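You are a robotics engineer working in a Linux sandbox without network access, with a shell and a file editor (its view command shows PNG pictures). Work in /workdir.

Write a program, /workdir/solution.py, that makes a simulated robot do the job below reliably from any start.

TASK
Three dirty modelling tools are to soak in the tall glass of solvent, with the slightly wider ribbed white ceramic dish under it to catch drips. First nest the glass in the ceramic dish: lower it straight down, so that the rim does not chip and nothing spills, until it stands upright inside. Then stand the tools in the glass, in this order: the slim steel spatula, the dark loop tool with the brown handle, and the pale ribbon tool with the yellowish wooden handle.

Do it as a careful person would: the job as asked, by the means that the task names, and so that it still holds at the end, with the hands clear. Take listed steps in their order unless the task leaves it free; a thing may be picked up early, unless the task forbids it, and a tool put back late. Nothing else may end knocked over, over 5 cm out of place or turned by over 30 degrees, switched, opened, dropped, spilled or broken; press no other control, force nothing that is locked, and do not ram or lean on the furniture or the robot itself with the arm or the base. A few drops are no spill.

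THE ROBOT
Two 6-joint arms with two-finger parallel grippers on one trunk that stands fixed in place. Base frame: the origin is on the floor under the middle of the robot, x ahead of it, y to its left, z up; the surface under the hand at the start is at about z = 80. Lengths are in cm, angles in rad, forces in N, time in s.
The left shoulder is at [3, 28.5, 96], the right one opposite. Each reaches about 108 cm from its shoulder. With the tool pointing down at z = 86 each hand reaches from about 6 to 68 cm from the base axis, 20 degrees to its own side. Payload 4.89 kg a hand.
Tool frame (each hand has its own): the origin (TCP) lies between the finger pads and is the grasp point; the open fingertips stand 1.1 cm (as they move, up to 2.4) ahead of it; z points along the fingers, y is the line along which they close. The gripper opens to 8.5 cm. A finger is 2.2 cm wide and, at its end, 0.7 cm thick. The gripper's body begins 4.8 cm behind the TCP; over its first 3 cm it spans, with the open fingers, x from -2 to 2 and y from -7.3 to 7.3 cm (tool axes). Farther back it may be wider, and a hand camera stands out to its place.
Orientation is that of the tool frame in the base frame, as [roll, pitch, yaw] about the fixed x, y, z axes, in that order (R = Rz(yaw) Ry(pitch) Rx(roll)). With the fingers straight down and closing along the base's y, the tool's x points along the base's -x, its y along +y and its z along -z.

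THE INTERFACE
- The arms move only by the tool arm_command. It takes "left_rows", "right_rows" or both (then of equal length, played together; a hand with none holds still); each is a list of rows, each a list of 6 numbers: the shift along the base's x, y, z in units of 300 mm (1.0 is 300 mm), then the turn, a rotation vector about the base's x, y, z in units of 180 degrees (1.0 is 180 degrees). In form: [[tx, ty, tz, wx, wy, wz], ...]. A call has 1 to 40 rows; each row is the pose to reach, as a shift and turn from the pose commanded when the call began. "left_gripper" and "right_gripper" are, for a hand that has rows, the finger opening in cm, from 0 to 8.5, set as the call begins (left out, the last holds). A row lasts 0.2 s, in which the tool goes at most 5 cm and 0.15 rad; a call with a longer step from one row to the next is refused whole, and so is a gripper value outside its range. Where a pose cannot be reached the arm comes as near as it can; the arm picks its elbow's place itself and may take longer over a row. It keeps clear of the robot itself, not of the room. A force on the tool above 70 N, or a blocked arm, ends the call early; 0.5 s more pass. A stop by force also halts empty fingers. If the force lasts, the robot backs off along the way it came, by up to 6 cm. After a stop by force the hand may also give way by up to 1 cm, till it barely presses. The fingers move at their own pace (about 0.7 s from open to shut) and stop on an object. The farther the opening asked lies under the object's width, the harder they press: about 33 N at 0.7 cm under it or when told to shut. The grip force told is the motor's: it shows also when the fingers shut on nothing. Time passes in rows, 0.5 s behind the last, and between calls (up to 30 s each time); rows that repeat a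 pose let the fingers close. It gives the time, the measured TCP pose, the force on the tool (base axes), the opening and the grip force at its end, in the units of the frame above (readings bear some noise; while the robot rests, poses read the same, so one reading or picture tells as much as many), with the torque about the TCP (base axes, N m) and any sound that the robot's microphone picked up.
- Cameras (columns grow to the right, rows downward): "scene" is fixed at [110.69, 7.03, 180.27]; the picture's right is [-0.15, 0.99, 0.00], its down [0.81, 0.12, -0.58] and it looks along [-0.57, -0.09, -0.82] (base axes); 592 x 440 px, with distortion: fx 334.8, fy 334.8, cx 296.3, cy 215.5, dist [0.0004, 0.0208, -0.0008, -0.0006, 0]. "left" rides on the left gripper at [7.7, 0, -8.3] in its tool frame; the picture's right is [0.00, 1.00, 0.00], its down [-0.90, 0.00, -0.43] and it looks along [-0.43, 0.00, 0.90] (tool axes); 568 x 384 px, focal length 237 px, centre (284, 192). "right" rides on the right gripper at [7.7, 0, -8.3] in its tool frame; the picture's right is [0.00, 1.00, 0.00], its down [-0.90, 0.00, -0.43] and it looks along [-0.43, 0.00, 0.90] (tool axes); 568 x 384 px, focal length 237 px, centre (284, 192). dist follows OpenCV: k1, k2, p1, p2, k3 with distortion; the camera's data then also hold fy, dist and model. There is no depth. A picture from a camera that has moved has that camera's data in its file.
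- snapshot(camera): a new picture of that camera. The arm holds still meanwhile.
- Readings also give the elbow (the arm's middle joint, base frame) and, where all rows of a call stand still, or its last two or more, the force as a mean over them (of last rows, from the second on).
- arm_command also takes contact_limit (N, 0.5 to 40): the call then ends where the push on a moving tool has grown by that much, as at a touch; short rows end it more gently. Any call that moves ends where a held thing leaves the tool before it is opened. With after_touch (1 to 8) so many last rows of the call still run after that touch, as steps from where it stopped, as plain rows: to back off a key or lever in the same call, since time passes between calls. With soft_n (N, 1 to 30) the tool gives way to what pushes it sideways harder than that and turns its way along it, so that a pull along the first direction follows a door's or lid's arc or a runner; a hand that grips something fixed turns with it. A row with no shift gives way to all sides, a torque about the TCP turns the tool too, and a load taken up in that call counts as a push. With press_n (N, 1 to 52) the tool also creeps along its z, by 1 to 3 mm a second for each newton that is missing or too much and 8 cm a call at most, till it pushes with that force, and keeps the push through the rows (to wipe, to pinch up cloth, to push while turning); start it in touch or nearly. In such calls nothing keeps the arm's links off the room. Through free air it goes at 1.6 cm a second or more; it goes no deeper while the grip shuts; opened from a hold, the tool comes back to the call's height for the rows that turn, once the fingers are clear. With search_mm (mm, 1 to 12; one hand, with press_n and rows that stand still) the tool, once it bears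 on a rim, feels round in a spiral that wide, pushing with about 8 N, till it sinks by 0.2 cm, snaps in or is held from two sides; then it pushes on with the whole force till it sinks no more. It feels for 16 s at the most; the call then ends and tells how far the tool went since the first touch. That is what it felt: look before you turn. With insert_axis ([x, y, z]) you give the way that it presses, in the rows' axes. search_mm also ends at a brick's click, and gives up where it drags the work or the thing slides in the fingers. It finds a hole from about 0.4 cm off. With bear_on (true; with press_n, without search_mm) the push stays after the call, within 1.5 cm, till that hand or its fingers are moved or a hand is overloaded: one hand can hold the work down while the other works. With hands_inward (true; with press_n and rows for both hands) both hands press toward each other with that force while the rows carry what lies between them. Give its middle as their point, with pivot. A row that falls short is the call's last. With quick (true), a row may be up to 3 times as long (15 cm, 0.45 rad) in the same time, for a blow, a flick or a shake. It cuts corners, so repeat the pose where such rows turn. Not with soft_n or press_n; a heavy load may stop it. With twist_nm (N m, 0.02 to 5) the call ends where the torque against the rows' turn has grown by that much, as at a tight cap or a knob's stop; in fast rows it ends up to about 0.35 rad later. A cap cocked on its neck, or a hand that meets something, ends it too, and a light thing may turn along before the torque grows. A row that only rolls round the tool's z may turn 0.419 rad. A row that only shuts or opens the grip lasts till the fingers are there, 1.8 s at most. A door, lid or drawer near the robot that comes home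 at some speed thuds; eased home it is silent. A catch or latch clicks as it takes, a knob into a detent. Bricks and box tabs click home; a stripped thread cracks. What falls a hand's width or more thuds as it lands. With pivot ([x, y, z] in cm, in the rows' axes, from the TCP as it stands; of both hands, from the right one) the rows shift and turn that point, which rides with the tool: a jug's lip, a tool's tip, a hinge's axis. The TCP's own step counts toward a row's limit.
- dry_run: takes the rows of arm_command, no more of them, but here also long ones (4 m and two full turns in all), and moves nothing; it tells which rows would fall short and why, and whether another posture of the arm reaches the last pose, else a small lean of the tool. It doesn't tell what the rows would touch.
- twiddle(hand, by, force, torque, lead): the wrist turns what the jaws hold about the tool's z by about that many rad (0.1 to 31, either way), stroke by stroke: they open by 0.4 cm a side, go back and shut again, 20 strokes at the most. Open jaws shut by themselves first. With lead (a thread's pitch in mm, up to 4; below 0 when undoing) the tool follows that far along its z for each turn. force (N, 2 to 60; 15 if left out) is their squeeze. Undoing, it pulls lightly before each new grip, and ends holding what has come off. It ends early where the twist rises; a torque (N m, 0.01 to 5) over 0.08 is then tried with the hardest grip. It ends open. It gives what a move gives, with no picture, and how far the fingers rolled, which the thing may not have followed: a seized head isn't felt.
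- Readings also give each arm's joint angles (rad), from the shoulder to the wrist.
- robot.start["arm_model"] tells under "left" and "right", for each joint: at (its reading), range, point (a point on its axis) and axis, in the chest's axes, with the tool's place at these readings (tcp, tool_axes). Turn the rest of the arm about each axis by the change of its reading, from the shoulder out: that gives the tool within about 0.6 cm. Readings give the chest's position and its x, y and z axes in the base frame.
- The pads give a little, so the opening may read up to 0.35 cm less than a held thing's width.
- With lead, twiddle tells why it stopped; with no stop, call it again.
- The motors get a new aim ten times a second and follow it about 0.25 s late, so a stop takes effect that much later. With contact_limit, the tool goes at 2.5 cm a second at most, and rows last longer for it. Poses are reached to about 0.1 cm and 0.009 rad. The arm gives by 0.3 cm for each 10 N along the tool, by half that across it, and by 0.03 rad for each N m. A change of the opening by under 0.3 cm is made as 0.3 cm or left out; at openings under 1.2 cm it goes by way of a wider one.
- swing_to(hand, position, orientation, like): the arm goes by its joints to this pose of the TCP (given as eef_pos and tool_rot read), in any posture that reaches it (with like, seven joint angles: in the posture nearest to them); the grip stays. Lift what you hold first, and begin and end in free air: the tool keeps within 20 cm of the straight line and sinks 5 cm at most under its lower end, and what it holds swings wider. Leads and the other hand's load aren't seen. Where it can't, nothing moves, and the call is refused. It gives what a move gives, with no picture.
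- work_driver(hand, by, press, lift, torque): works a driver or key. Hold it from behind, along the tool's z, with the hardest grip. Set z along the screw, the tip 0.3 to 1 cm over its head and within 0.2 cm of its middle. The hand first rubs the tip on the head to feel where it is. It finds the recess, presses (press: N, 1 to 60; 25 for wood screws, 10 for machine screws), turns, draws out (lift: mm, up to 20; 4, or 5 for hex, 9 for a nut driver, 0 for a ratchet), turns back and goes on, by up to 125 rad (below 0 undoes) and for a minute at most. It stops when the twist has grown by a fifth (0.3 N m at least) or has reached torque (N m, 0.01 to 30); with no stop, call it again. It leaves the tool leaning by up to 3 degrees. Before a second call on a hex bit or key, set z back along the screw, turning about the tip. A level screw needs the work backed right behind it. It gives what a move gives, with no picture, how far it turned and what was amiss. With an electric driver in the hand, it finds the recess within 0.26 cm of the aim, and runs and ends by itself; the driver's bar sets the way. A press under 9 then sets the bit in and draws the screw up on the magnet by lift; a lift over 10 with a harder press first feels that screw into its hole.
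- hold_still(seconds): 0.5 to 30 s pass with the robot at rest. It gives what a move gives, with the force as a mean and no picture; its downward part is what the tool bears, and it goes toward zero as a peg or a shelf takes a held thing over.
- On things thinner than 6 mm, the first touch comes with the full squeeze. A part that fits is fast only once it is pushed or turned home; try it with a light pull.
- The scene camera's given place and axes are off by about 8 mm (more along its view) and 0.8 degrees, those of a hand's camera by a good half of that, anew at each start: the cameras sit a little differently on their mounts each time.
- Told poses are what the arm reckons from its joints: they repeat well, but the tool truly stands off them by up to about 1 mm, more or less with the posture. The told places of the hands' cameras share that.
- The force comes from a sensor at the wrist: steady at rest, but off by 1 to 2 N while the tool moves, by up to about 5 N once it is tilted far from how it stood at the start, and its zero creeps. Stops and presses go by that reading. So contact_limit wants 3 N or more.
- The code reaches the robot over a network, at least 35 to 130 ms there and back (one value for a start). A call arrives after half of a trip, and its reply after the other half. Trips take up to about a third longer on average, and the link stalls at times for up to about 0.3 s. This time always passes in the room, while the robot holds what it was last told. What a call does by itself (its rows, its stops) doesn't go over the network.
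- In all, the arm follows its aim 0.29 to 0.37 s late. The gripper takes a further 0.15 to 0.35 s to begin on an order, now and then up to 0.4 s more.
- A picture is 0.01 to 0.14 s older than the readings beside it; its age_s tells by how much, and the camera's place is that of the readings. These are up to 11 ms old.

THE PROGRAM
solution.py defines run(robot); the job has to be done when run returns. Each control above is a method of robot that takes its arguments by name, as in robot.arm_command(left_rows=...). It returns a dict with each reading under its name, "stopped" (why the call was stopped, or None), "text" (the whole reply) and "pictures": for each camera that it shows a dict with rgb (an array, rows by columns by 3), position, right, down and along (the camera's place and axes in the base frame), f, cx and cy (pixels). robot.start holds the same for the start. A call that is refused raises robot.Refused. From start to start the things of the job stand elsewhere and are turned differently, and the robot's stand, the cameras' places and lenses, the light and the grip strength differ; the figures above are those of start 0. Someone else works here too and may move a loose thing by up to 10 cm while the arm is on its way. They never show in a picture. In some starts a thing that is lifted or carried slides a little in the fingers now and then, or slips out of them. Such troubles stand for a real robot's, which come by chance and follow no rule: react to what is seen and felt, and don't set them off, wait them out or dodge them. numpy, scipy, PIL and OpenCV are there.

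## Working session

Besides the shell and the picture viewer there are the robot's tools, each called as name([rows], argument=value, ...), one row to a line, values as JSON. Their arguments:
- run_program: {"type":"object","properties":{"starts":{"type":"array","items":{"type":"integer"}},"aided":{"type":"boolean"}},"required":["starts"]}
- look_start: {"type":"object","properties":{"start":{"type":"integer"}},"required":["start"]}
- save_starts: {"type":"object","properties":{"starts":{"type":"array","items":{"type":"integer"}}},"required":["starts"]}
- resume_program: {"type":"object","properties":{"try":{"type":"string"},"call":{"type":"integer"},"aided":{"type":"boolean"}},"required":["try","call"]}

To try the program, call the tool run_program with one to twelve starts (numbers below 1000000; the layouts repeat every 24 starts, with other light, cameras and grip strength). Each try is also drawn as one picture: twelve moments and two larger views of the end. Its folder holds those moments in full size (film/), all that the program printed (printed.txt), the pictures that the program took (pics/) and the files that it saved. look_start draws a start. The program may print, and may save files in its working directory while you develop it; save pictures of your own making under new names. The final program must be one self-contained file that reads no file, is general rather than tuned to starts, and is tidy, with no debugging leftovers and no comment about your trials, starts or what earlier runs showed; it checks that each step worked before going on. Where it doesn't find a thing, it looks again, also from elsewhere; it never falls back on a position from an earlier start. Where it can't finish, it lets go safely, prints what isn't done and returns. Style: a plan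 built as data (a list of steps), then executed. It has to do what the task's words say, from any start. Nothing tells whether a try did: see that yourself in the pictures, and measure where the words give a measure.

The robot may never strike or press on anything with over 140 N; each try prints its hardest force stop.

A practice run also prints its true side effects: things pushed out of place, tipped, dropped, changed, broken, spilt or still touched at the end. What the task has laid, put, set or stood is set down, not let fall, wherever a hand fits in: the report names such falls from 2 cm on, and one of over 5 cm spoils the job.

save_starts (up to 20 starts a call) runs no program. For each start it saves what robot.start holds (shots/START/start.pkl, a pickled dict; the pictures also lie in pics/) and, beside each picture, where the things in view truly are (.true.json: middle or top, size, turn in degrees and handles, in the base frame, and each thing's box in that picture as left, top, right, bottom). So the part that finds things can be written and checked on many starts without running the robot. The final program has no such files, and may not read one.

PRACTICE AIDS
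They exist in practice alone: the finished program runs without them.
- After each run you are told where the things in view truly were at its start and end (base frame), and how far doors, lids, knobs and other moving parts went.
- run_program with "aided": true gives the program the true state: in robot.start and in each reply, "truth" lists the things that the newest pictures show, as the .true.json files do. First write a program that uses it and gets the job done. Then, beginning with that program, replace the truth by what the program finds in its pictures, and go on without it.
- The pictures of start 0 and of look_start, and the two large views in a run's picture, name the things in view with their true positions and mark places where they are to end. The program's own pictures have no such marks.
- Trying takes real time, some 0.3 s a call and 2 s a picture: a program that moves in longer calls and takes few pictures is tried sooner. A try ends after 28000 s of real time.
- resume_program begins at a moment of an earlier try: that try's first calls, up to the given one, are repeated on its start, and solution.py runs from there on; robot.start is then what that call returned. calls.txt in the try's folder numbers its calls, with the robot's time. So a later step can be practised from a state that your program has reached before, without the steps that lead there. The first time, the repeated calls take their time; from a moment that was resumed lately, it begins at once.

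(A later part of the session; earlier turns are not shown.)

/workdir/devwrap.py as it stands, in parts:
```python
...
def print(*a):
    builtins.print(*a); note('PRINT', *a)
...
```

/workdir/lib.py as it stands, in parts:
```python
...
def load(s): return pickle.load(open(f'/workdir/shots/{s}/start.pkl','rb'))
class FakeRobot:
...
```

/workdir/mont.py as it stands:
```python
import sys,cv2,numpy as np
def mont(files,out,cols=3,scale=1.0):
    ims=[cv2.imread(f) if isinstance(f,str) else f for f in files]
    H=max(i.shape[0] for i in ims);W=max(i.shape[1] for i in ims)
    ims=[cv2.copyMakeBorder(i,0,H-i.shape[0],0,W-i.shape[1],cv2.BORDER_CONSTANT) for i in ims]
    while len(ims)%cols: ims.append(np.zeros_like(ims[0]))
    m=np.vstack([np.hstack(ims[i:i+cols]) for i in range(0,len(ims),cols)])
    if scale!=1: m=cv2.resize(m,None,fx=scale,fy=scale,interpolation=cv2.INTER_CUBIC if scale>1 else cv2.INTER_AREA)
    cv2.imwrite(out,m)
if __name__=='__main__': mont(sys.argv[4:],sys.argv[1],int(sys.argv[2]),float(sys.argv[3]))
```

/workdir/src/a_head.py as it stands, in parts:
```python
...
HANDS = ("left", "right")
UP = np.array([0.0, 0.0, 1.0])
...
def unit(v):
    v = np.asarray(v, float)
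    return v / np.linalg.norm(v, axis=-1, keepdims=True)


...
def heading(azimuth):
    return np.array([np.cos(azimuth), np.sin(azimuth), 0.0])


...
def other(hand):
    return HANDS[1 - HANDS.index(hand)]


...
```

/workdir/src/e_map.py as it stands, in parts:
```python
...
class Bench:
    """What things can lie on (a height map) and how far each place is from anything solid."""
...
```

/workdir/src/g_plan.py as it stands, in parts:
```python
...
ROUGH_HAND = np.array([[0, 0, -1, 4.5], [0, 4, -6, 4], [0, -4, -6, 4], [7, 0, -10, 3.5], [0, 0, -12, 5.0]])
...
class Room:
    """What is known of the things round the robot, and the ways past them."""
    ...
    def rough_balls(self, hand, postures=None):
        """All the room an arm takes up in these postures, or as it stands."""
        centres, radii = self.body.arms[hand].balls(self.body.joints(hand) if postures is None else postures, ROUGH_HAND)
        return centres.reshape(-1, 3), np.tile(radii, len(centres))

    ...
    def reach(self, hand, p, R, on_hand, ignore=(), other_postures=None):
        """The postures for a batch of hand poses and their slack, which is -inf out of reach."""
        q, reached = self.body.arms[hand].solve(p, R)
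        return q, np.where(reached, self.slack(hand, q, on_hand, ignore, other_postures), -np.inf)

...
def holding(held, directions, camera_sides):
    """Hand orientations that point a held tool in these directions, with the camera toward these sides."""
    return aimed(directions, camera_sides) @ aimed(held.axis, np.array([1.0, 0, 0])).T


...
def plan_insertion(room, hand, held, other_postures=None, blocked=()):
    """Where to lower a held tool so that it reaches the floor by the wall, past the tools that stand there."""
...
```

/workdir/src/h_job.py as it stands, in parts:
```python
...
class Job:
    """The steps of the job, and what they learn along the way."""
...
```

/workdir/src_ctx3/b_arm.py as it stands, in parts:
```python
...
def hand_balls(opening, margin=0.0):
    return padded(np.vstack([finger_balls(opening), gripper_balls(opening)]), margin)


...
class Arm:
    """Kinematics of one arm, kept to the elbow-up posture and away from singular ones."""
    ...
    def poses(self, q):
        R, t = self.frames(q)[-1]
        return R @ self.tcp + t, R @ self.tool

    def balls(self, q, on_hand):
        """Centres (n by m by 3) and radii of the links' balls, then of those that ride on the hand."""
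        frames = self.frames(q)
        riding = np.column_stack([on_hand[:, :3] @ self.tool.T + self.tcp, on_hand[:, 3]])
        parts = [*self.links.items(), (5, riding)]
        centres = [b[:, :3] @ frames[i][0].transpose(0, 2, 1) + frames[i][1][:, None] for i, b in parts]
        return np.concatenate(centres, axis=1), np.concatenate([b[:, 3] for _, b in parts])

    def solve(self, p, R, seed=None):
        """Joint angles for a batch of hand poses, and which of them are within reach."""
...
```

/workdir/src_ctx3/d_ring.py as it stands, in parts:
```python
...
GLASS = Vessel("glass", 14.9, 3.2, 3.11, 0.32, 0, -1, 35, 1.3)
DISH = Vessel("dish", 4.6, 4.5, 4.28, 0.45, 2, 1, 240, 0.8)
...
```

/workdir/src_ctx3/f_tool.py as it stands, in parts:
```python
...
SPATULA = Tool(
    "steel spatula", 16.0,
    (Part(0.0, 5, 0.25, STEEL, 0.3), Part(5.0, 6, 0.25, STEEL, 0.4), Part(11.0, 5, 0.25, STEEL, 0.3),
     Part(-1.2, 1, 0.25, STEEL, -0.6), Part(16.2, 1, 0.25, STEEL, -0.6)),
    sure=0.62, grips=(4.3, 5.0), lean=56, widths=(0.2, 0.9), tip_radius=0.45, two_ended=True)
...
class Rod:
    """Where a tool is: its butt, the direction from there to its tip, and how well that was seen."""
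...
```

run_program(starts=[0,1], aided=true)

```text
start 0: the program ran to its end; ended at 649 s after 236 calls; force stops 0; side effects: none; picture: runs/015_start0/film.png
truly, at the start (base frame, cm): tall glass middle [25.8, -6.1, 87.5], turned 126.0 degrees; spirit dish middle [38.0, 6.3, 82.3], turned -149.0 degrees; steel spatula middle [59.5, -13.8, 85.8], turned -95.0 degrees; dark loop tool middle [92.4, 9.7, 86.8], turned -69.0 degrees; pale ribbon tool middle [93.6, 1.0, 86.4], turned -43.0 degrees; long-nosed pliers middle [64.3, 15.8, 87.1], turned -121.0 degrees; pliers arm middle [67.5, 16.7, 87.1], turned to 0.0 degrees (shut 0.0, open 32.0); clay nugget middle [66.2, -20.5, 86.0]; purple clay shaper middle [64.0, -13.6, 85.8], turned -107.0 degrees; bamboo board middle [73.8, 10.2, 86.0], turned -69.0 degrees; clay twist middle [73.5, -12.8, 87.2]; clay dog model middle [79.6, -4.3, 97.8], turned -67.0 degrees
truly, at the end (base frame, cm): tall glass middle [38.3, 6.5, 88.3], turned 127.0 degrees; spirit dish middle [38.0, 6.3, 82.3], turned -149.0 degrees; steel spatula middle [38.5, 8.2, 90.1], turned 85.0 degrees; dark loop tool middle [38.0, 6.8, 87.3], turned -80.0 degrees; pale ribbon tool middle [38.0, 5.0, 90.0], turned 25.0 degrees; clay pellet middle [49.9, 47.7, 81.2]; clay pellet middle [50.7, 54.4, 81.1]; clay pellet middle [49.6, 58.2, 81.0]; calipers leg middle [50.0, -57.0, 80.4], turned to 0.0 degrees (shut -10.0, open 70.0); clay coil middle [54.2, 45.8, 81.0]; clay coil middle [54.8, 55.7, 80.9]; aluminium tray middle [54.5, 50.5, 80.6], turned -86.0 degrees; calipers middle [54.0, -59.2, 80.4], turned -84.0 degrees; thick clay roll middle [58.6, 52.0, 81.4]; clay pellet middle [58.7, 43.2, 81.2]
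truly, parts that move: pliers arm turns from 0 (shut) to 32 (open) degrees: 0 at the start, 0 to 0 on the way, 0 at the end; bench cleaner bottle trigger turns from 0 (shut) to 20 (open) degrees: -0 at the start, -0 to -0 on the way, -0 at the end; calipers leg turns from -10 (shut) to 70 (open) degrees: 0 at the start, 0 to 0 on the way, 0 at the end; middle bench drawer slides from 0 (shut) to 360 (open) mm: 0 at the start, 0 to 0 on the way, 0 at the end; plywood turntable turns from 0 (shut) to 360 (open) degrees: 0 at the start, -0.2 to 0 on the way, -0.2 at the end
Trying to stand the steel spatula in the glass: stopped in row 7 (right hand): the held thing left the tool; the commanded pose is now the measured one.
Trying to stand the dark loop tool in the glass: found no way to grip the dark loop tool where it lies.
Done: the glass stands in the dish with the three tools in it.

start 1: the program ran to its end; ended at 673 s after 252 calls; force stops 0; side effects: none; picture: runs/015_start1/film.png
truly, at the start (base frame, cm): tall glass middle [29.1, -20.2, 87.5], turned -176.0 degrees; spirit dish middle [27.1, 18.5, 82.3], turned 143.0 degrees; steel spatula middle [59.5, -8.8, 85.8], turned -95.0 degrees; dark loop tool middle [92.4, 14.7, 86.8], turned -69.0 degrees; pale ribbon tool middle [93.6, 6.0, 86.4], turned -43.0 degrees; long-nosed pliers middle [64.3, 20.8, 87.1], turned -121.0 degrees; pliers arm middle [67.6, 21.7, 87.1], turned to 0.0 degrees (shut 0.0, open 32.0); bamboo board middle [73.8, 15.2, 86.0], turned -69.0 degrees
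truly, at the end (base frame, cm): tall glass middle [27.1, 18.6, 88.3], turned -178.0 degrees; spirit dish middle [27.1, 18.5, 82.3], turned 143.0 degrees; steel spatula middle [38.2, 5.8, 80.3], turned -60.0 degrees; dark loop tool middle [92.4, 14.7, 86.8], turned -69.0 degrees; pale ribbon tool middle [93.6, 6.0, 86.4], turned -44.0 degrees; purple clay shaper middle [64.0, -8.5, 85.8], turned -107.0 degrees; clay nugget middle [66.2, -15.5, 86.0]; long-nosed pliers middle [64.4, 20.9, 87.1], turned -121.0 degrees; pliers arm middle [67.6, 21.8, 87.1], turned to 0.0 degrees (shut 0.0, open 32.0); clay twist middle [73.5, -7.8, 87.2]; bamboo board middle [73.8, 15.2, 86.0], turned -69.0 degrees; clay crumb middle [68.4, -20.5, 85.7], turned -20.0 degrees; clay pellet middle [49.9, 52.7, 81.2]; clay pellet middle [50.7, 59.4, 81.1]; clay dog model middle [79.6, 0.7, 97.8], turned -67.0 degrees; clay coil middle [54.2, 50.8, 81.0]
truly, parts that move: pliers arm turns from 0 (shut) to 32 (open) degrees: 0 at the start, 0 to 0 on the way, 0 at the end; bench cleaner bottle trigger turns from 0 (shut) to 20 (open) degrees: -0 at the start, -0 to -0 on the way, -0 at the end; calipers leg turns from -10 (shut) to 70 (open) degrees: 0 at the start, 0 to 0 on the way, 0 at the end; plywood turntable turns from 0 (shut) to 360 (open) degrees: 0 at the start, -0.2 to 0.1 on the way, -0.2 at the end; middle bench drawer slides from 0 (shut) to 360 (open) mm: 0 at the start, 0 to 0 on the way, 0 at the end; left bench drawer slides from 0 (shut) to 360 (open) mm: 0 at the start, 0 to 0 on the way, 0 at the end
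Trying to nest the glass in the dish: the dish is not where it was.
Trying to stand the steel spatula in the glass: found no way to lower the steel spatula into the glass.
Trying to stand the steel spatula in the glass: found no way to lower the steel spatula into the glass.
Trying to stand the steel spatula in the glass: the steel spatula is no longer where it was.
Trying to stand the steel spatula in the glass: found no way to lower the steel spatula into the glass.
Trying to stand the steel spatula in the glass: found no way to lower the steel spatula into the glass.
Trying to stand the steel spatula in the glass: found no way to lower the steel spatula into the glass.
Not done: stand the steel spatula in the glass; stand the dark loop tool in the glass; stand the pale ribbon tool in the glass; take the hands clear.
```

```bash
cd /workdir && grep -v "  pic \|fit_rim\|sight" runs/015_start0/log.txt | cut -c1-250 | sed -n 8,200p
```

```text
  150  214    held_rim  -> [-0.06 -0.08  8.15] 
  158  224   feel  -> True (array([ 0.  , -0.03,  1.29]), [0.1, -3.0, -6.7], 6.15)
  160  226   grip  -> 8.53 
  163  229       MOVED tall glass [38.3, 6.5, 88.3] 127.0 0 [80.8, 95.8]
  194  279    examine  -> Rod(steel  butt [ 58.71 -21.56  85.97] tip [60.11 -5.62 85.97] 0.75) ('guess', 'Rod(steel  butt [ 58.72 -20.79  85.95] tip [60.11 -4.85 86.  ] 0.64)', 'TRUE [59.5, -13.8, 85.8] yaw -95.0 tilt 0 z [85.5, 86.1]')
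  194  279   plan_grasp  -> (Grasp(right 4.3 lean 53 twist 0), Rod(steel  butt [ 58.71 -21.56  85.97] tip [60.11 -5.62 85.97] 0.75)) 
  219  297    grip  -> 2.69 
  219  297    fit_rod  -> Rod(steel  butt [ 58.8  -21.83  85.97] tip [60.07 -5.88 85.97] 0.84) 
  223  300    feel  -> False (array([ 0.02, -0.01,  0.04]), [1.4, 2.8, 0.2], 2.69)
  223  301    fit_rod  -> Rod(steel  butt [ 58.74 -21.9   85.97] tip [60.13 -5.96 85.97] 0.81) 
  224  302    feel  -> False (array([0.03, 0.05, 0.02]), [1.7, 3.1, 0.0], 2.69)
  227  305    feel  -> True (array([0.  , 0.03, 0.96]), [1.6, 2.4, 1.1], 2.69)
  230  310    grip  -> 0.48 
  230  310   pick_up  -> Rod(steel  butt [-3.33  0.   -1.32] tip [ 6.35  0.   11.42] 0.81) 
  231  312 STOP call 111 right stopped in row 7 (right hand): the held thing left the tool; the commanded pose is now the measured one [ 58.96 -18.82  91.61] 0.0 None
  231  312 PRINT Trying to stand the steel spatula in the glass: stopped in row 7 (right hand): the held thing left the tool; the commanded pose is now the measured one.
  240  321     grip  -> 8.53 
  252  345    examine  -> Rod(steel  butt [ 58.62 -21.57  85.81] tip [60.32 -5.66 85.84] 0.73) ('guess', 'Rod(steel  butt [ 58.71 -21.87  85.92] tip [60.01 -5.92 85.99] 0.81)', 'TRUE [59.5, -13.8, 85.8] yaw -96.0 tilt 0 z [85.5, 86.1]')
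  252  345   plan_grasp  -> (Grasp(right 4.3 lean 53 twist 0), Rod(steel  butt [ 58.62 -21.57  85.81] tip [60.32 -5.66 85.84] 0.73)) 
  268  357    grip  -> 2.69 
  268  357    fit_rod  -> Rod(steel  butt [ 58.62 -21.68  85.81] tip [60.2  -5.76 85.84] 0.84) 
  272  360    feel  -> False (array([0.02, 0.02, 0.  ]), [1.5, 2.9, 0.3], 2.69)
  272  361    fit_rod  -> Rod(steel  butt [ 58.57 -21.6   85.81] tip [60.28 -5.69 85.84] 0.81) 
  273  362    feel  -> False (array([-0.01, -0.04,  0.01]), [1.6, 3.6, 0.6], 2.69)
  276  365    feel  -> True (array([ 0.  , -0.06,  1.12]), [2.2, 3.2, 0.5], 2.69)
  279  384    grip  -> 0.53 
  279  384   pick_up  -> Rod(steel  butt [-3.41  0.   -1.16] tip [ 6.27  0.   11.58] 0.81) 
  281  388    plan_insertion  -> Ins(az -89 tilt 29 least -0.21) 
  281  388    plan_laying  -> ([38.55 -6.55 82.27], [..]) 
  303  420   carry_tool  -> None 
  303  421       MOVED steel spatula [38.5, 8.4, 106.7] 86.0 83 [98.8, 114.7]
  303  422     fit_rod  -> Rod(steel  butt [ 38.52   9.34 114.96] tip [38.72  7.43 99.07] 0.50) 
  303  423     fit_rod  -> Rod(steel  butt [ 38.71   9.6  114.74] tip [38.48  7.22 98.92] 0.57) 
  303  423    measure_held  -> Rod(steel  butt [-3.75 -0.16 -1.22] tip [ 6.12  0.16 11.37] 0.57) 
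  303  423    plan_insertion  -> Ins(az -90 tilt 29 least 0.09) 
  313  441    feel  -> False (array([-0.05, -0.05,  0.05]), [0.5, 1.9, -0.8], 0.48)
  317  447    feel  -> True (array([-0.02,  0.02,  0.27]), [0.6, 2.1, 0.3], 0.48)
  317  448       MOVED steel spatula [38.4, 7.9, 90.1] 87.0 82 [82.2, 98.1]
  319  452    grip  -> 1.28 
  323  455   insert  -> Rod(steel  butt [38.62  9.21 98.26] tip [38.38  6.69 82.46] 0.57) 
  323  456       MOVED steel spatula [38.4, 8.2, 90.1] 88.0 80 [82.2, 98.0]
  331  463    grip  -> 8.48 
  345  478    fit_rod  -> Rod(steel  butt [38.35  9.58 97.84] tip [38.23  6.94 82.06] 0.53) 
  345  478   check_standing  -> None ('Rod(steel  butt [38.35  9.58 97.84] tip [38.23  6.94 82.06] 0.53)', 'TRUE [38.4, 8.2, 90.1] yaw 88.0 tilt 80 z [82.2, 98.0]')
  366  523    examine  -> Rod(dark l butt [93.58  7.17 86.49] tip [89.15 17.3  87.46] 0.47) ('guess', 'Rod(dark l butt [92.84  8.4  87.07] tip [89.04 18.82 86.64] 0.57)', 'TRUE [92.4, 9.7, 86.8] yaw -69.0 tilt 5 z [86.3, 87.4]')
  366  523 PRINT Trying to stand the dark loop tool in the glass: found no way to grip the dark loop tool where it lies.
  393  559    examine  -> Rod(dark l butt [90.4  15.1  86.75] tip [94.31  4.71 86.89] 0.48) ('guess', 'Rod(dark l butt [93.58  7.17 87.01] tip [89.13 17.34 86.79] 0.47)', 'TRUE [92.4, 9.7, 86.8] yaw -69.0 tilt 5 z [86.3, 87.4]')
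  393  559   plan_grasp  -> (Grasp(left 1.4 lean 66 twist 0), Rod(dark l butt [90.4  15.1  86.75] tip [94.31  4.71 86.89] 0.48)) 
  408  570    grip  -> 2.73 
  408  570    fit_rod  -> Rod(dark l butt [90.6  14.75 86.76] tip [94.74  4.45 86.89] 0.72) 
  412  573    feel  -> False (array([-0.05,  0.03,  0.04]), [-2.7, 0.1, 5.6], 2.69)
  412  574    fit_rod  -> Rod(dark l butt [90.51 14.59 86.76] tip [94.83  4.37 86.9 ] 0.66) 
  414  575    feel  -> False (array([ 0.03, -0.02,  0.  ]), [-2.4, -0.8, 5.6], 2.69)
  416  578    feel  -> True (array([ 0.02, -0.01,  1.32]), [-1.8, -0.5, 7.0], 2.69)
  419  586    grip  -> 0.76 
  419  586   pick_up  -> Rod(dark l butt [-1.44  0.    0.99] tip [ 3.22  0.   11.07] 0.66) 
  421  591    plan_insertion  -> Ins(az 89 tilt 18 least 1.12) 
  421  591    plan_laying  -> ([40.06 17.92 82.15], [..]) 
  446  625   carry_tool  -> None 
  446  626       MOVED dark loop tool [38.6, 4.9, 106.9] 87.0 85 [101.3, 112.6]
  446  626     fit_rod  -> Rod(dark l butt [ 38.54   4.11 113.  ] tip [ 38.57   6.47 102.15] 0.38) 
  446  627     fit_rod  -> Rod(dark l butt [ 38.48   4.06 113.03] tip [ 38.49   6.24 102.14] 0.39) 
  446  627    measure_held  -> Rod(dark l butt [-1.99 -0.06  0.26] tip [ 3.53 -0.11  9.89] 0.39) 
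  446  629    plan_insertion  -> Ins(az 89 tilt 22 least 2.25) 
  456  643    feel  -> False (array([-0.02, -0.01,  0.03]), [-1.9, -1.2, 3.3], 0.76)
  460  649    feel  -> False (array([ 0.02, -0.  , -0.05]), [-1.7, -0.8, 3.9], 0.76)
  460  649       MOVED dark loop tool [38.4, 4.6, 89.2] 40.0 89 [83.6, 94.8]
  462  654    grip  -> 1.32 
  466  658   insert  -> Rod(dark l butt [38.21  4.25 95.32] tip [38.27  5.62 84.31] 0.39) 
  466  659       MOVED dark loop tool [38.0, 6.8, 87.3] -80.0 112 [82.0, 92.7]
  474  667    grip  -> 8.53 
  485  679    fit_rod  -> Rod(dark l butt [37.45  6.39 93.26] tip [38.17  6.26 82.18] 0.36) 
  485  679   check_standing  -> None ('Rod(dark l butt [37.45  6.39 93.26] tip [38.17  6.26 82.18] 0.36)', 'TRUE [38.0, 6.8, 87.3] yaw -80.0 tilt 112 z [82.0, 92.7]')
  526  744    examine  -> Rod(pale r butt [88.27  6.34 87.45] tip [99.52 -4.76 85.74] 0.65) ('guess', 'Rod(pale r butt [87.8   6.98 87.5 ] tip [99.   -4.22 86.15] 0.50)', 'TRUE [93.6, 1.0, 86.4] yaw -44.0 tilt 15 z [85.0, 87.8]')
  526  744   plan_grasp  -> (Grasp(left 2.0 lean 53 twist 0), Rod(pale r butt [88.27  6.34 87.45] tip [99.52 -4.76 85.74] 0.65)) 
  555  766    grip  -> 2.73 
  555  766    fit_rod  -> Rod(pale r butt [88.04  6.45 87.47] tip [99.32 -4.62 85.77] 0.66) 
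  558  769    feel  -> False (array([ 0.04, -0.01, -0.05]), [-1.7, 0.4, 3.5], 2.73)
  558  770    fit_rod  -> Rod(pale r butt [88.11  6.61 87.48] tip [99.31 -4.55 85.77] 0.67) 
  560  771    feel  -> False (array([-0.01, -0.02,  0.07]), [-1.2, 0.7, 3.2], 2.73)
  563  775    feel  -> True (array([-0.03, -0.03,  1.05]), [-0.5, -0.6, 3.9], 2.73)
  566  781    grip  -> 1.32 
  566  781   pick_up  -> Rod(pale r butt [-1.52 -0.    0.24] tip [ 6.6   0.   13.91] 0.67) 
  568  787    plan_insertion  -> Ins(az 130 tilt 28 least -1.50) 
  568  787    plan_laying  -> ([44.39 21.69 82.06], [..]) 
  592  824   carry_tool  -> None 
  592  825       MOVED pale ribbon tool [39.4, 6.2, 109.0] 79.0 83 [101.0, 117.0]
  592  826     fit_rod  -> Rod(pale r butt [ 38.95   5.15 117.3 ] tip [ 40.     7.75 101.65] 0.51) 
  592  826     fit_rod  -> Rod(pale r butt [ 38.86   4.98 117.21] tip [ 39.73   8.07 101.63] 0.54) 
  592  826    measure_held  -> Rod(pale r butt [-1.76 -0.26 -0.05] tip [ 6.76  0.48 13.36] 0.54) 
  592  829    plan_insertion  -> Ins(az 100 tilt 30 least -1.46) 
  606  848    feel  -> False (array([-0.03, -0.04, -0.03]), [-1.2, -0.5, 2.9], 1.28)
  609  853    feel  -> True (array([ 0.01, -0.07,  1.75]), [-2.4, -0.7, 4.0], 1.28)
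  609  854       MOVED pale ribbon tool [39.1, 5.3, 90.1] 35.0 86 [82.1, 98.1]
  612  859    grip  -> 1.85 
  616  866   insert  -> Rod(pale r butt [38.2   4.9  98.37] tip [40.21  6.21 82.65] 0.54) 
  616  866       MOVED pale ribbon tool [38.0, 5.0, 90.0] 25.0 82 [82.0, 98.0]
  627  875    grip  -> 8.53 
  644  893    fit_rod  -> Rod(pale r butt [36.21  3.84 97.32] tip [40.31  5.72 82.07] 0.44) 
  644  893   check_standing  -> None ('Rod(pale r butt [36.21  3.84 97.32] tip [40.31  5.72 82.07] 0.44)', 'TRUE [38.0, 5.0, 90.0] yaw 25.0 tilt 82 z [82.0, 98.0]')
  648  897 PRINT Done: the glass stands in the dish with the three tools in it.
```

View /workdir/runs/015_start0/film.png

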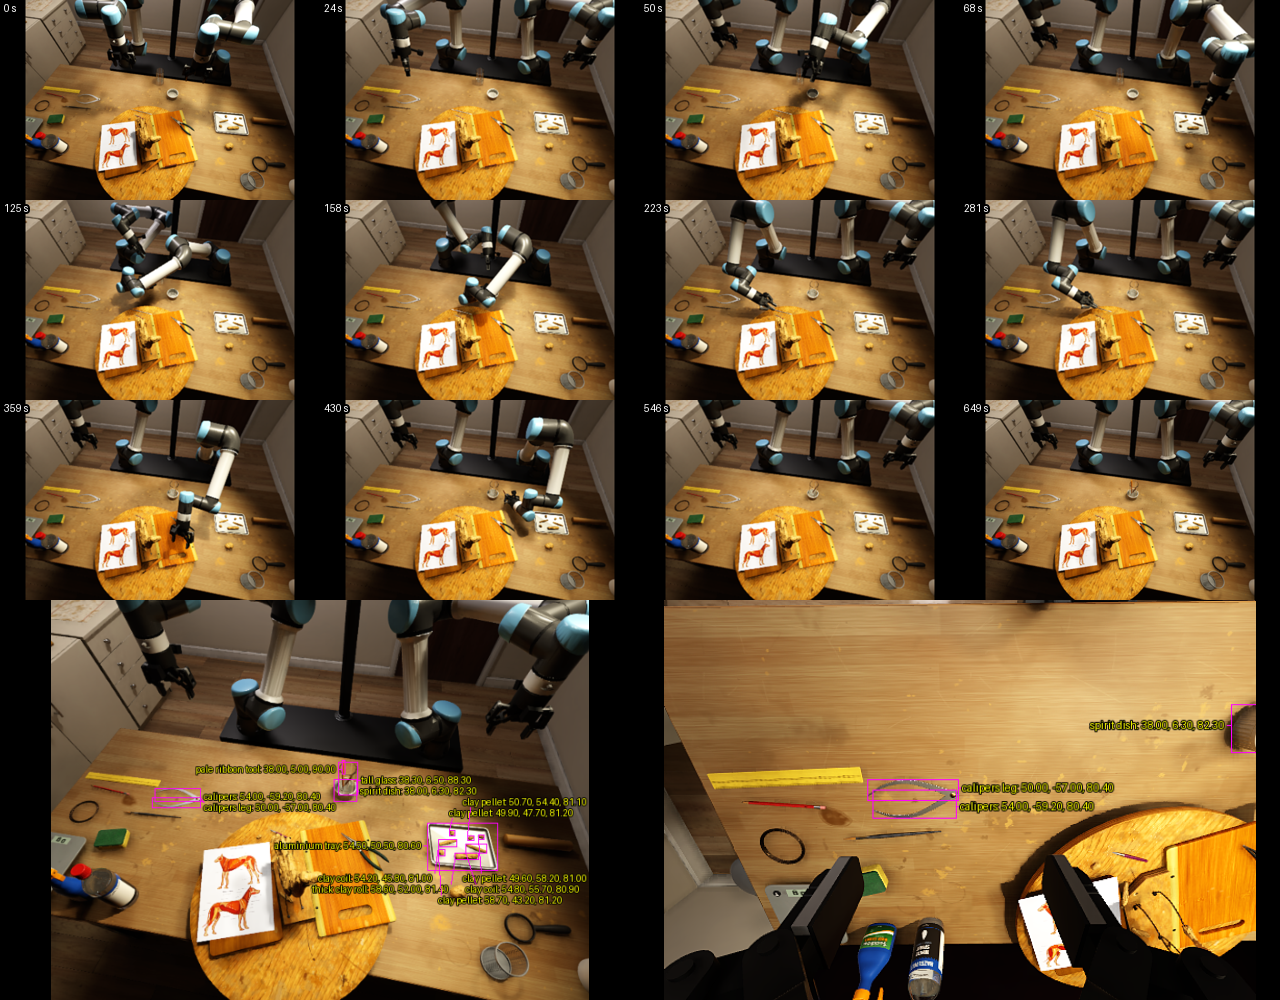

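```bash
cd /workdir && grep -v "  pic \|fit_rod\|grip  ->" runs/015_start1/log.txt | cut -c1-230 | sed -n 3,75p
```

```text
  110  159     fit_rim ['dish'] -> ([27.09 18.45 84.6 ], 0.81) 
  110  159    sight ['dish'] -> True (array([27.09, 18.45, 84.6 ]), 'TRUE [27.1, 18.5, 82.3] yaw 143.0 tilt 0 z [80.0, 84.6]')
  116  166     fit_rim ['glass'] -> ([ 29.04 -20.22  94.9 ], 0.94) 
  116  166    sight ['glass'] -> True (array([ 29.04, -20.22,  94.9 ]), 'TRUE [29.1, -20.2, 87.5] yaw -176.0 tilt 0 z [80.0, 95.0]')
  116  167   plan_glass  -> GP(right 7.0 az 180 180) 
  130  180     fit_rim ['glass'] -> ([ 29.05 -20.15  94.9 ], 0.92) 
  130  180    sight ['glass'] -> True (array([ 29.05, -20.15,  94.9 ]), 'TRUE [29.1, -20.2, 87.5] yaw -176.0 tilt 0 z [80.0, 95.0]')
  132  182    feel  -> False (array([ 0.05, -0.03,  0.06]), [1.9, -3.8, 3.7], 8.51)
  132  182     fit_rim ['glass'] -> ([ 29.03 -20.16  94.9 ], 0.92) 
  132  182    sight ['glass'] -> True (array([ 29.03, -20.16,  94.9 ]), 'TRUE [29.1, -20.2, 87.5] yaw -176.0 tilt 0 z [80.0, 95.0]')
  135  185    feel  -> False (array([ 0.01,  0.04, -0.01]), [1.8, -3.7, 3.6], 8.51)
  135  186     fit_rim ['glass'] -> ([ 29.02 -20.16  94.9 ], 0.92) 
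  135  186    sight ['glass'] -> True (array([ 29.02, -20.16,  94.9 ]), 'TRUE [29.1, -20.2, 87.5] yaw -176.0 tilt 0 z [80.0, 95.0]')
  142  197     fit_rim ['dish'] -> ([27.06 18.68 84.6 ], 0.76) 
  142  197    sight ['dish'] -> True (array([27.06, 18.68, 84.6 ]), 'TRUE [27.1, 18.5, 82.3] yaw 143.0 tilt 0 z [80.0, 84.6]')
  148  206       MOVED tall glass [27.5, 9.4, 88.6] -177.0 1 [81.1, 96.2]
  148  206     fit_rim ['dish'] -> ([27.07 18.67 84.6 ], 0.77) 
  148  206    sight ['dish'] -> True (array([27.07, 18.67, 84.6 ]), 'TRUE [27.1, 18.5, 82.3] yaw 143.0 tilt 0 z [80.0, 84.6]')
  148  207     fit_rim ['glass'] -> ([27.43  9.35 96.12], 0.68) [array([0.35, 0.19]), array([0.22, 0.62])]
  148  207     fit_rim ['glass'] -> ([27.51  9.69 95.5 ], 0.33) [array([-0.09,  0.19]), array([-0.12,  0.6 ])]
  148  207     fit_rim ['glass'] -> ([26.91  9.41 94.69], 0.32) [array([-0.09,  0.23]), array([-0.04,  0.65])]
  148  207    held_rim  -> [-0.04 -0.06  7.99] 
  153  213       MOVED tall glass [27.2, 18.7, 93.0] -177.0 1 [85.4, 100.6]
  153  213     fit_rim ['dish'] -> ([26.94 18.64 84.6 ], 0.42) 
  153  213    sight ['dish'] -> False (array([27.07, 18.67, 84.6 ]), 'TRUE [27.1, 18.5, 82.3] yaw 143.0 tilt 0 z [80.0, 84.6]')
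  159  224     fit_rim ['dish'] -> ([27.09 18.64 84.6 ], 0.45) 
  159  224    sight ['dish'] -> False (array([27.07, 18.67, 84.6 ]), 'TRUE [27.1, 18.5, 82.3] yaw 143.0 tilt 0 z [80.0, 84.6]')
  170  240     fit_rim ['dish'] -> ([27.08 18.51 84.6 ], 0.48) 
  170  240    sight ['dish'] -> False (array([27.07, 18.67, 84.6 ]), 'TRUE [27.1, 18.5, 82.3] yaw 143.0 tilt 0 z [80.0, 84.6]')
  176  248   feel  -> True (array([-0.02,  0.01,  1.31]), [1.5, -3.9, 0.2], 6.07)
  181  253 PRINT Trying to nest the glass in the dish: the dish is not where it was.
  188  262       MOVED tall glass [27.2, 18.7, 88.3] -178.0 0 [80.8, 95.8]
  188  262     fit_rim ['dish'] -> ([27.02 18.58 84.6 ], 0.87) 
  188  262    sight ['dish'] -> True (array([27.02, 18.58, 84.6 ]), 'TRUE [27.1, 18.5, 82.3] yaw 143.0 tilt 0 z [80.0, 84.6]')
  191  264     fit_rim ['glass'] -> ([27.17 18.7  95.7 ], 0.89) 
  191  264    sight ['glass'] -> True (array([27.17, 18.7 , 95.7 ]), 'TRUE [27.2, 18.7, 88.3] yaw -178.0 tilt 0 z [80.8, 95.8]')
  191  266   plan_glass  -> GP(right 7.0 az -165 -165) 
  200  274     fit_rim ['glass'] -> ([27.18 18.7  95.7 ], 0.92) 
  200  274    sight ['glass'] -> True (array([27.18, 18.7 , 95.7 ]), 'TRUE [27.2, 18.7, 88.3] yaw -178.0 tilt 0 z [80.8, 95.8]')
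  202  276    feel  -> False (array([0.01, 0.01, 0.04]), [2.3, -4.1, 4.0], 8.51)
  202  276     fit_rim ['glass'] -> ([27.2  18.71 95.7 ], 0.93) 
  202  276    sight ['glass'] -> True (array([27.2 , 18.71, 95.7 ]), 'TRUE [27.2, 18.7, 88.3] yaw -178.0 tilt 0 z [80.8, 95.8]')
  206  279    feel  -> False (array([ 0.04,  0.  , -0.08]), [1.7, -4.2, 3.3], 8.51)
  206  280     fit_rim ['glass'] -> ([27.17 18.68 95.7 ], 0.92) 
  206  280    sight ['glass'] -> True (array([27.17, 18.68, 95.7 ]), 'TRUE [27.2, 18.7, 88.3] yaw -178.0 tilt 0 z [80.8, 95.8]')
  214  293     fit_rim ['dish'] -> ([27.04 18.46 84.6 ], 0.77) 
  214  293    sight ['dish'] -> True (array([27.04, 18.46, 84.6 ]), 'TRUE [27.1, 18.5, 82.3] yaw 143.0 tilt 0 z [80.0, 84.6]')
  215  296       MOVED tall glass [27.1, 18.7, 89.5] -178.0 1 [82.0, 97.1]
  215  296     fit_rim ['dish'] -> ([26.99 18.59 84.6 ], 0.64) 
  215  296    sight ['dish'] -> True (array([26.99, 18.59, 84.6 ]), 'TRUE [27.1, 18.5, 82.3] yaw 143.0 tilt 0 z [80.0, 84.6]')
  215  296     fit_rim ['glass'] -> ([27.21 18.52 96.82], 0.46) [array([0.03, 0.52]), array([-0.03,  0.6 ])]
  215  296     fit_rim ['glass'] -> ([27.21 18.97 94.85], 0.24) [array([-0.06,  0.48]), array([0.01, 0.58])]
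  215  296     fit_rim ['glass'] -> ([27.04 18.65 94.63], 0.17) [array([-0.1 ,  0.46]), array([0.07, 0.6 ])]
  215  296    held_rim  -> [ 0.09 -0.15  8.68] 
  217  299       MOVED tall glass [26.9, 18.7, 93.1] -178.0 1 [85.6, 100.7]
  217  300     fit_rim ['dish'] -> ([27.09 18.51 84.6 ], 0.73) 
  217  300    sight ['dish'] -> True (array([27.09, 18.51, 84.6 ]), 'TRUE [27.1, 18.5, 82.3] yaw 143.0 tilt 0 z [80.0, 84.6]')
  217  300     fit_rim ['glass'] -> ([ 26.93  18.66 100.61], 0.47) [array([-0.01,  0.5 ]), array([-0.11,  0.56])]
  217  300     fit_rim ['glass'] -> ([27.25 18.89 98.64], 0.14) [array([0.03, 0.48]), array([-0.02,  0.52])]
  217  300     fit_rim ['glass'] -> ([27.25 18.85 97.92], 0.18) [array([-0.1 ,  0.48]), array([0.27, 0.58])]
  217  300    held_rim  -> [-0.04 -0.08  8.84] 
  225  310   feel  -> True (array([0.  , 0.  , 0.45]), [1.9, -4.0, 0.0], 6.16)
  231  317       MOVED tall glass [27.1, 18.6, 88.3] -178.0 0 [80.8, 95.8]
  231  317     fit_rim ['glass'] -> ([27.18 18.61 95.7 ], 0.87) 
  231  317    sight ['glass'] -> True (array([27.18, 18.61, 95.7 ]), 'TRUE [27.1, 18.6, 88.3] yaw -178.0 tilt 0 z [80.8, 95.8]')
  241  327     fit_rim ['dish'] -> ([27.04 18.59 84.6 ], 0.83) 
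  241  327    sight ['dish'] -> True (array([27.04, 18.59, 84.6 ]), 'TRUE [27.1, 18.5, 82.3] yaw 143.0 tilt 0 z [80.0, 84.6]')
  241  327    fit_rim ['glass'] -> ([27.1  18.67 95.79], 0.89) [array([0.87, 0.9 ]), array([0.74, 1.  ])]
  269  376    examine  -> Rod(steel  butt [ 58.77 -16.63  85.78] tip [60.14 -0.69 85.76] 0.80) ('guess', 'Rod(steel  butt [ 58.74 -15.97  85.9 ] tip [60.13 -0.03 86.09] 0.69)', 'TRUE [59.5, -8.8, 85.8] yaw -95.0 tilt 0 z [85.5, 86
  269  376   plan_grasp  -> (Grasp(right 4.3 lean 53 twist 0), Rod(steel  butt [ 58.77 -16.63  85.78] tip [60.14 -0.69 85.76] 0.80)) 
  290  394    feel  -> False (array([ 0.01, -0.01, -0.02]), [0.6, -0.2, 1.6], 2.71)
  292  396    feel  -> False (array([-0.07,  0.01,  0.01]), [0.6, -0.3, 2.1], 2.71)
  295  401    feel  -> True (array([-0.01, -0.04,  1.15]), [0.6, -0.2, 2.5], 2.76)
```

```bash
cd /workdir && grep -v "  pic \|fit_rod\|grip  ->\|feel\|sight\|fit_rim" runs/015_start1/log.txt | cut -c1-260 | sed -n 18,60p
cat > t13.py <<'EOF'
from lib import *
import time,json
def mkroom(run):
    b=Bench.__new__(Bench); b.__dict__=pickle.load(open(run+'/bench.pkl','rb')); b.free=b.free.astype(np.float32)
    st=load(0); job=Job(FakeRobot(st)); job.room.bench=b; job.body.now=dict(st)
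    return job
def setq(job,hand,q,w=None):
    a=np.zeros(7); a[Arm.JOINTS]=q; job.body.now[hand+'_joint angles']=a
    p,R=job.body.arms[hand].poses(q); job.body.now[hand+'_eef_pos']=p[0]; job.body.now[hand+'_tool_rot']=Rotation.from_matrix(R[0]).as_euler('xyz')
    if w is not None: job.body.now[hand+'_grip_width']=w
if __name__=='__main__':
    job=mkroom('runs/015_start1'); room=job.room
    room.rims[GLASS]=np.array([27.1,18.6,95.7]); room.rims[DISH]=np.array([27.1,18.6,84.6])
    held=Rod(SPATULA,np.array([-3.41,0,-1.16]),unit([9.68,0,12.74]))
    for hand in HANDS:
        for h in HANDS: setq(job,h,job.parked[h],0.53 if h==hand else 8.5)
        az=np.radians(np.arange(0,360,15)); R=holding(held,-UP,np.array([heading(a) for a in az]))
        for z in (82.1,98.7):
            p=np.array([27.1,18.6,z])-R@held.tip
            q,ok=job.body.arms[hand].solve(p,R)
            _,s=room.reach(hand,p,R,hand_balls(1.25,1.5),list(room.rims),job.parked[other(hand)])
            print(hand,z,np.round(s,0))
EOF
python3 t13.py
```

```text
  315  438 PRINT Trying to stand the steel spatula in the glass: found no way to lower the steel spatula into the glass.
  328  451       MOVED steel spatula [35.0, 3.0, 80.3] -60.0 0 [80.0, 80.6]
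  339  472    examine  -> Rod(steel  butt [38.93 -3.93 80.15] tip [30.95  9.94 80.15] 0.50) ('guess', 'Rod(steel  butt [38.98 -3.9  80.35] tip [31.    9.97 80.35] 0.84)', 'TRUE [35.0, 3.0, 80.3] yaw -60.0 tilt 0 z [80.0, 80.6]')
  339  472   plan_grasp  -> (Grasp(right 4.3 lean 53 twist 0), Rod(steel  butt [38.93 -3.93 80.15] tip [30.95  9.94 80.15] 0.50)) 
  370  499   pick_up  -> Rod(steel  butt [-3.54  0.   -1.1 ] tip [ 6.12  0.   11.66] 0.40) 
  373  503    plan_laying  -> ([37.5  -1.32 82.41], [..]) 
  385  517   lay_down  -> None 
  385  517 PRINT Trying to stand the steel spatula in the glass: found no way to lower the steel spatula into the glass.
  408  550    examine  -> Rod(steel  butt [38.94 -3.93 80.19] tip [30.99  9.95 80.12] 0.49) ('guess', 'Rod(steel  butt [38.97 -3.87 80.35] tip [31.03 10.02 80.35] 0.40)', 'TRUE [35.1, 2.9, 80.3] yaw -60.0 tilt 0 z [80.0, 80.6]')
  408  551   plan_grasp  -> (Grasp(right 4.3 lean 53 twist 0), Rod(steel  butt [38.94 -3.93 80.19] tip [30.99  9.95 80.12] 0.49)) 
  432  571       MOVED steel spatula [40.1, 7.1, 80.3] -63.0 0 [80.0, 80.6]
  436  575 PRINT Trying to stand the steel spatula in the glass: the steel spatula is no longer where it was.
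  460  606    examine  -> Rod(steel  butt [43.71  0.07 80.17] tip [36.45 14.33 80.17] 0.45) ('guess', 'Rod(steel  butt [38.94 -3.93 80.35] tip [30.99  9.95 80.35] 0.49)', 'TRUE [40.1, 7.1, 80.3] yaw -63.0 tilt 0 z [80.0, 80.6]')
  487  641    examine  -> Rod(steel  butt [43.72  0.   80.12] tip [36.42 14.24 80.12] 0.47) ('guess', 'Rod(steel  butt [43.71  0.07 80.17] tip [36.45 14.33 80.17] 0.45)', 'TRUE [40.1, 7.1, 80.3] yaw -63.0 tilt 0 z [80.0, 80.6]')
  487  641   plan_grasp  -> (Grasp(right 4.3 lean 53 twist 0), Rod(steel  butt [43.72  0.   80.12] tip [36.42 14.24 80.12] 0.47)) 
  520  670   pick_up  -> Rod(steel  butt [-3.55  0.   -1.13] tip [ 5.99  0.   11.71] 0.44) 
  522  673    plan_laying  -> ([40.49  1.69 82.42], [..]) 
  534  688   lay_down  -> None 
  534  688 PRINT Trying to stand the steel spatula in the glass: found no way to lower the steel spatula into the glass.
  547  701       MOVED steel spatula [38.1, 5.9, 80.3] -60.0 0 [80.0, 80.6]
  557  719    examine  -> Rod(steel  butt [41.93 -1.03 80.26] tip [34.06 12.9  80.12] 0.45) ('guess', 'Rod(steel  butt [41.95 -0.87 80.35] tip [33.91 12.96 80.35] 0.44)', 'TRUE [38.1, 5.9, 80.3] yaw -60.0 tilt 0 z [80.0, 80.6]')
  557  720   plan_grasp  -> (Grasp(right 4.3 lean 53 twist 0), Rod(steel  butt [41.93 -1.03 80.26] tip [34.06 12.9  80.12] 0.45)) 
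  588  748   pick_up  -> Rod(steel  butt [-3.48  0.   -1.18] tip [ 6.03  0.   11.68] 0.38) 
  590  751    plan_laying  -> ([40.49  1.69 82.35], [..]) 
  603  766   lay_down  -> None 
  603  766 PRINT Trying to stand the steel spatula in the glass: found no way to lower the steel spatula into the glass.
  626  800    examine  -> Rod(steel  butt [42.04 -1.01 80.21] tip [34.23 12.95 80.07] 0.46) ('guess', 'Rod(steel  butt [42.07 -0.85 80.35] tip [34.16 13.06 80.35] 0.38)', 'TRUE [38.2, 5.9, 80.3] yaw -60.0 tilt 0 z [80.0, 80.6]')
  626  800   plan_grasp  -> (Grasp(right 4.3 lean 53 twist 0), Rod(steel  butt [42.04 -1.01 80.21] tip [34.23 12.95 80.07] 0.46)) 
  659  830   pick_up  -> Rod(steel  butt [-3.54  0.   -1.18] tip [ 5.96  0.   11.7 ] 0.40) 
  661  833    plan_laying  -> ([40.48  1.71 82.4 ], [..]) 
  673  849   lay_down  -> None 
  673  849 PRINT Trying to stand the steel spatula in the glass: found no way to lower the steel spatula into the glass.
  673  849 PRINT Not done: stand the steel spatula in the glass; stand the dark loop tool in the glass; stand the pale ribbon tool in the glass; take the hands clear.
left 82.1 [  7.   7.   7.   7.   7.   4.   1.  -0.  -3.  -3. -inf -inf   6.   4.   4.   4.   4.   5.   6.   6.   7.   7. -inf -inf]
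left 98.7 [  7.   7.   7.   7.   7.   7.   7.   7.   7.   7.   7.   7.   6.   4.   4.   4.   4.   5.   6.   6.   7.   7. -inf -inf]
right 82.1 [  1.   1.  -1.  -2. -inf  -5.  -6.  -7. -11. -13. -14. -15. -11.  -7.  -5.  -3.  -2.   0.   1.   2.   2.   2.   2.   2.]
right 98.7 [  4.   3.   3. -inf -inf -inf -inf  -3.  -4.  -7. -10. -11. -10.  -7.  -4.  -3.  -1.   0.   2.   3.   4.   4.   4.   4.]
```

```bash
cd /workdir && cat > t14.py <<'EOF'
from t13 import *
job=mkroom('runs/015_start1'); room=job.room
room.rims[GLASS]=np.array([27.1,18.6,95.7]); room.rims[DISH]=np.array([27.1,18.6,84.6])
held=Rod(SPATULA,np.array([-3.41,0,-1.16]),unit([9.68,0,12.74]))
hand='right'
for h in HANDS: setq(job,h,job.parked[h],0.53 if h==hand else 8.5)
r0=Room.reach
def spy(self,hand,p,R,*a):
    q,s=r0(self,hand,p,R,*a); print(np.round(s,1)); 
    if len(q)==24: print(np.round(np.degrees(np.arctan2(R[:,1,0],R[:,0,0]))))
    if len(q)==24: globals()['Q']=q
    return q,s
Room.reach=spy
try: print(plan_insertion(room,hand,held,job.parked['left']))
except Failed as e: print(e)
arm=job.body.arms[hand]
for q in Q[17:]:
    c,r=arm.balls(q,ROUGH_HAND); c2,r2=room.rough_balls('left',job.parked['left'])
    d=np.linalg.norm(c[0][:,None]-c2[None],axis=-1)-r[:,None]-r2; i,j=np.unravel_index(d.argmin(),d.shape); print(q,d.min(),i,c[0][i],j,c2[j])
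EOF
python3 t14.py
```

```text
[ 1.7  1.6  1.6  1.1 -inf -0.7 -1.4 -1.7 -2.4 -4.9 -6.6 -6.9 -6.  -3.9 -1.6 -1.6 -1.3 -0.4  0.6  1.6  1.7  1.7  1.7  1.7]
[   0.   15.   30.   45.   60.   75.   90.  105.  120.  135.  150.  165.  180. -165. -150. -135. -120. -105.  -90.  -75.  -60.  -45.  -30.  -15.]
[ 1.7  1.4  1.3  1.2  0.8  0.5  0.3  0.2  0.2  0.  -0.3 -0.4 -0.5]
[ 1.6  1.4  1.2  1.2  0.8  0.4  0.2  0.1  0.1  0.  -0.3 -0.4 -0.5]
[ 1.7  1.4  1.3  1.2  0.8  0.5  0.3  0.1  0.2  0.  -0.3 -0.4 -0.5]
[ 0.6  0.5  0.5  0.1 -0.1 -0.3 -0.4 -0.3 -0.3 -0.6 -0.7 -0.7 -0.6]
[ 1.7  1.5  1.3  1.2  0.8  0.5  0.3  0.2  0.2  0.  -0.2 -0.4 -0.5]
[ 1.7  1.5  1.3  1.2  0.8  0.5  0.3  0.2  0.2  0.  -0.3 -0.4 -0.5]
[ 1.7  1.5  1.3  1.2  0.8  0.5  0.3  0.2  0.2  0.  -0.3 -0.5 -0.5]
[ 1.6  1.4  1.3  1.1  0.7  0.4  0.2  0.1  0.1 -0.1 -0.4 -0.5 -1. ]
[ 1.6  1.3  1.2  0.8  0.5  0.3 -0.2 -0.7 -1.1 -1.3 -1.5 -1.7 -2.2]
[ 1.1  0.6  0.1 -0.3 -0.6 -0.8 -1.3 -1.8 -2.1 -2.4 -2.6 -2.6 -3.1]
found no way to lower the steel spatula into the glass
[ 0.96  0.1   1.73  2.31  1.4  -0.3 ] 5.592941992572403 29 [ 22.56  17.04 117.11] 3 [  8.05  24.87 115.28]
[ 0.91  0.11  1.7   2.22  1.27 -0.6 ] 6.593941852449596 29 [ 23.09  15.93 117.11] 3 [  8.05  24.87 115.28]
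[ 0.87  0.13  1.66  2.1   1.15 -0.9 ] 7.614965039850016 28 [ 27.15  18.33 112.73] 2 [ 10.4   26.69 108.85]
[ 0.84  0.17  1.58  1.93  1.09 -1.21] 7.651381833913483 28 [ 27.22  18.39 112.74] 2 [ 10.4   26.69 108.85]
[ 0.84  0.23  1.46  1.72  1.07 -1.51] 7.650166524746314 28 [ 27.24  18.44 112.74] 2 [ 10.4   26.69 108.85]
[ 0.84  0.3   1.34  1.53  1.07 -1.81] 7.699441078815429 28 [ 27.32  18.49 112.74] 2 [ 10.4   26.69 108.85]
[ 0.85  0.38  1.19  1.33  1.11 -2.09] 7.710834372249376 28 [ 27.36  18.54 112.73] 2 [ 10.4   26.69 108.85]
```

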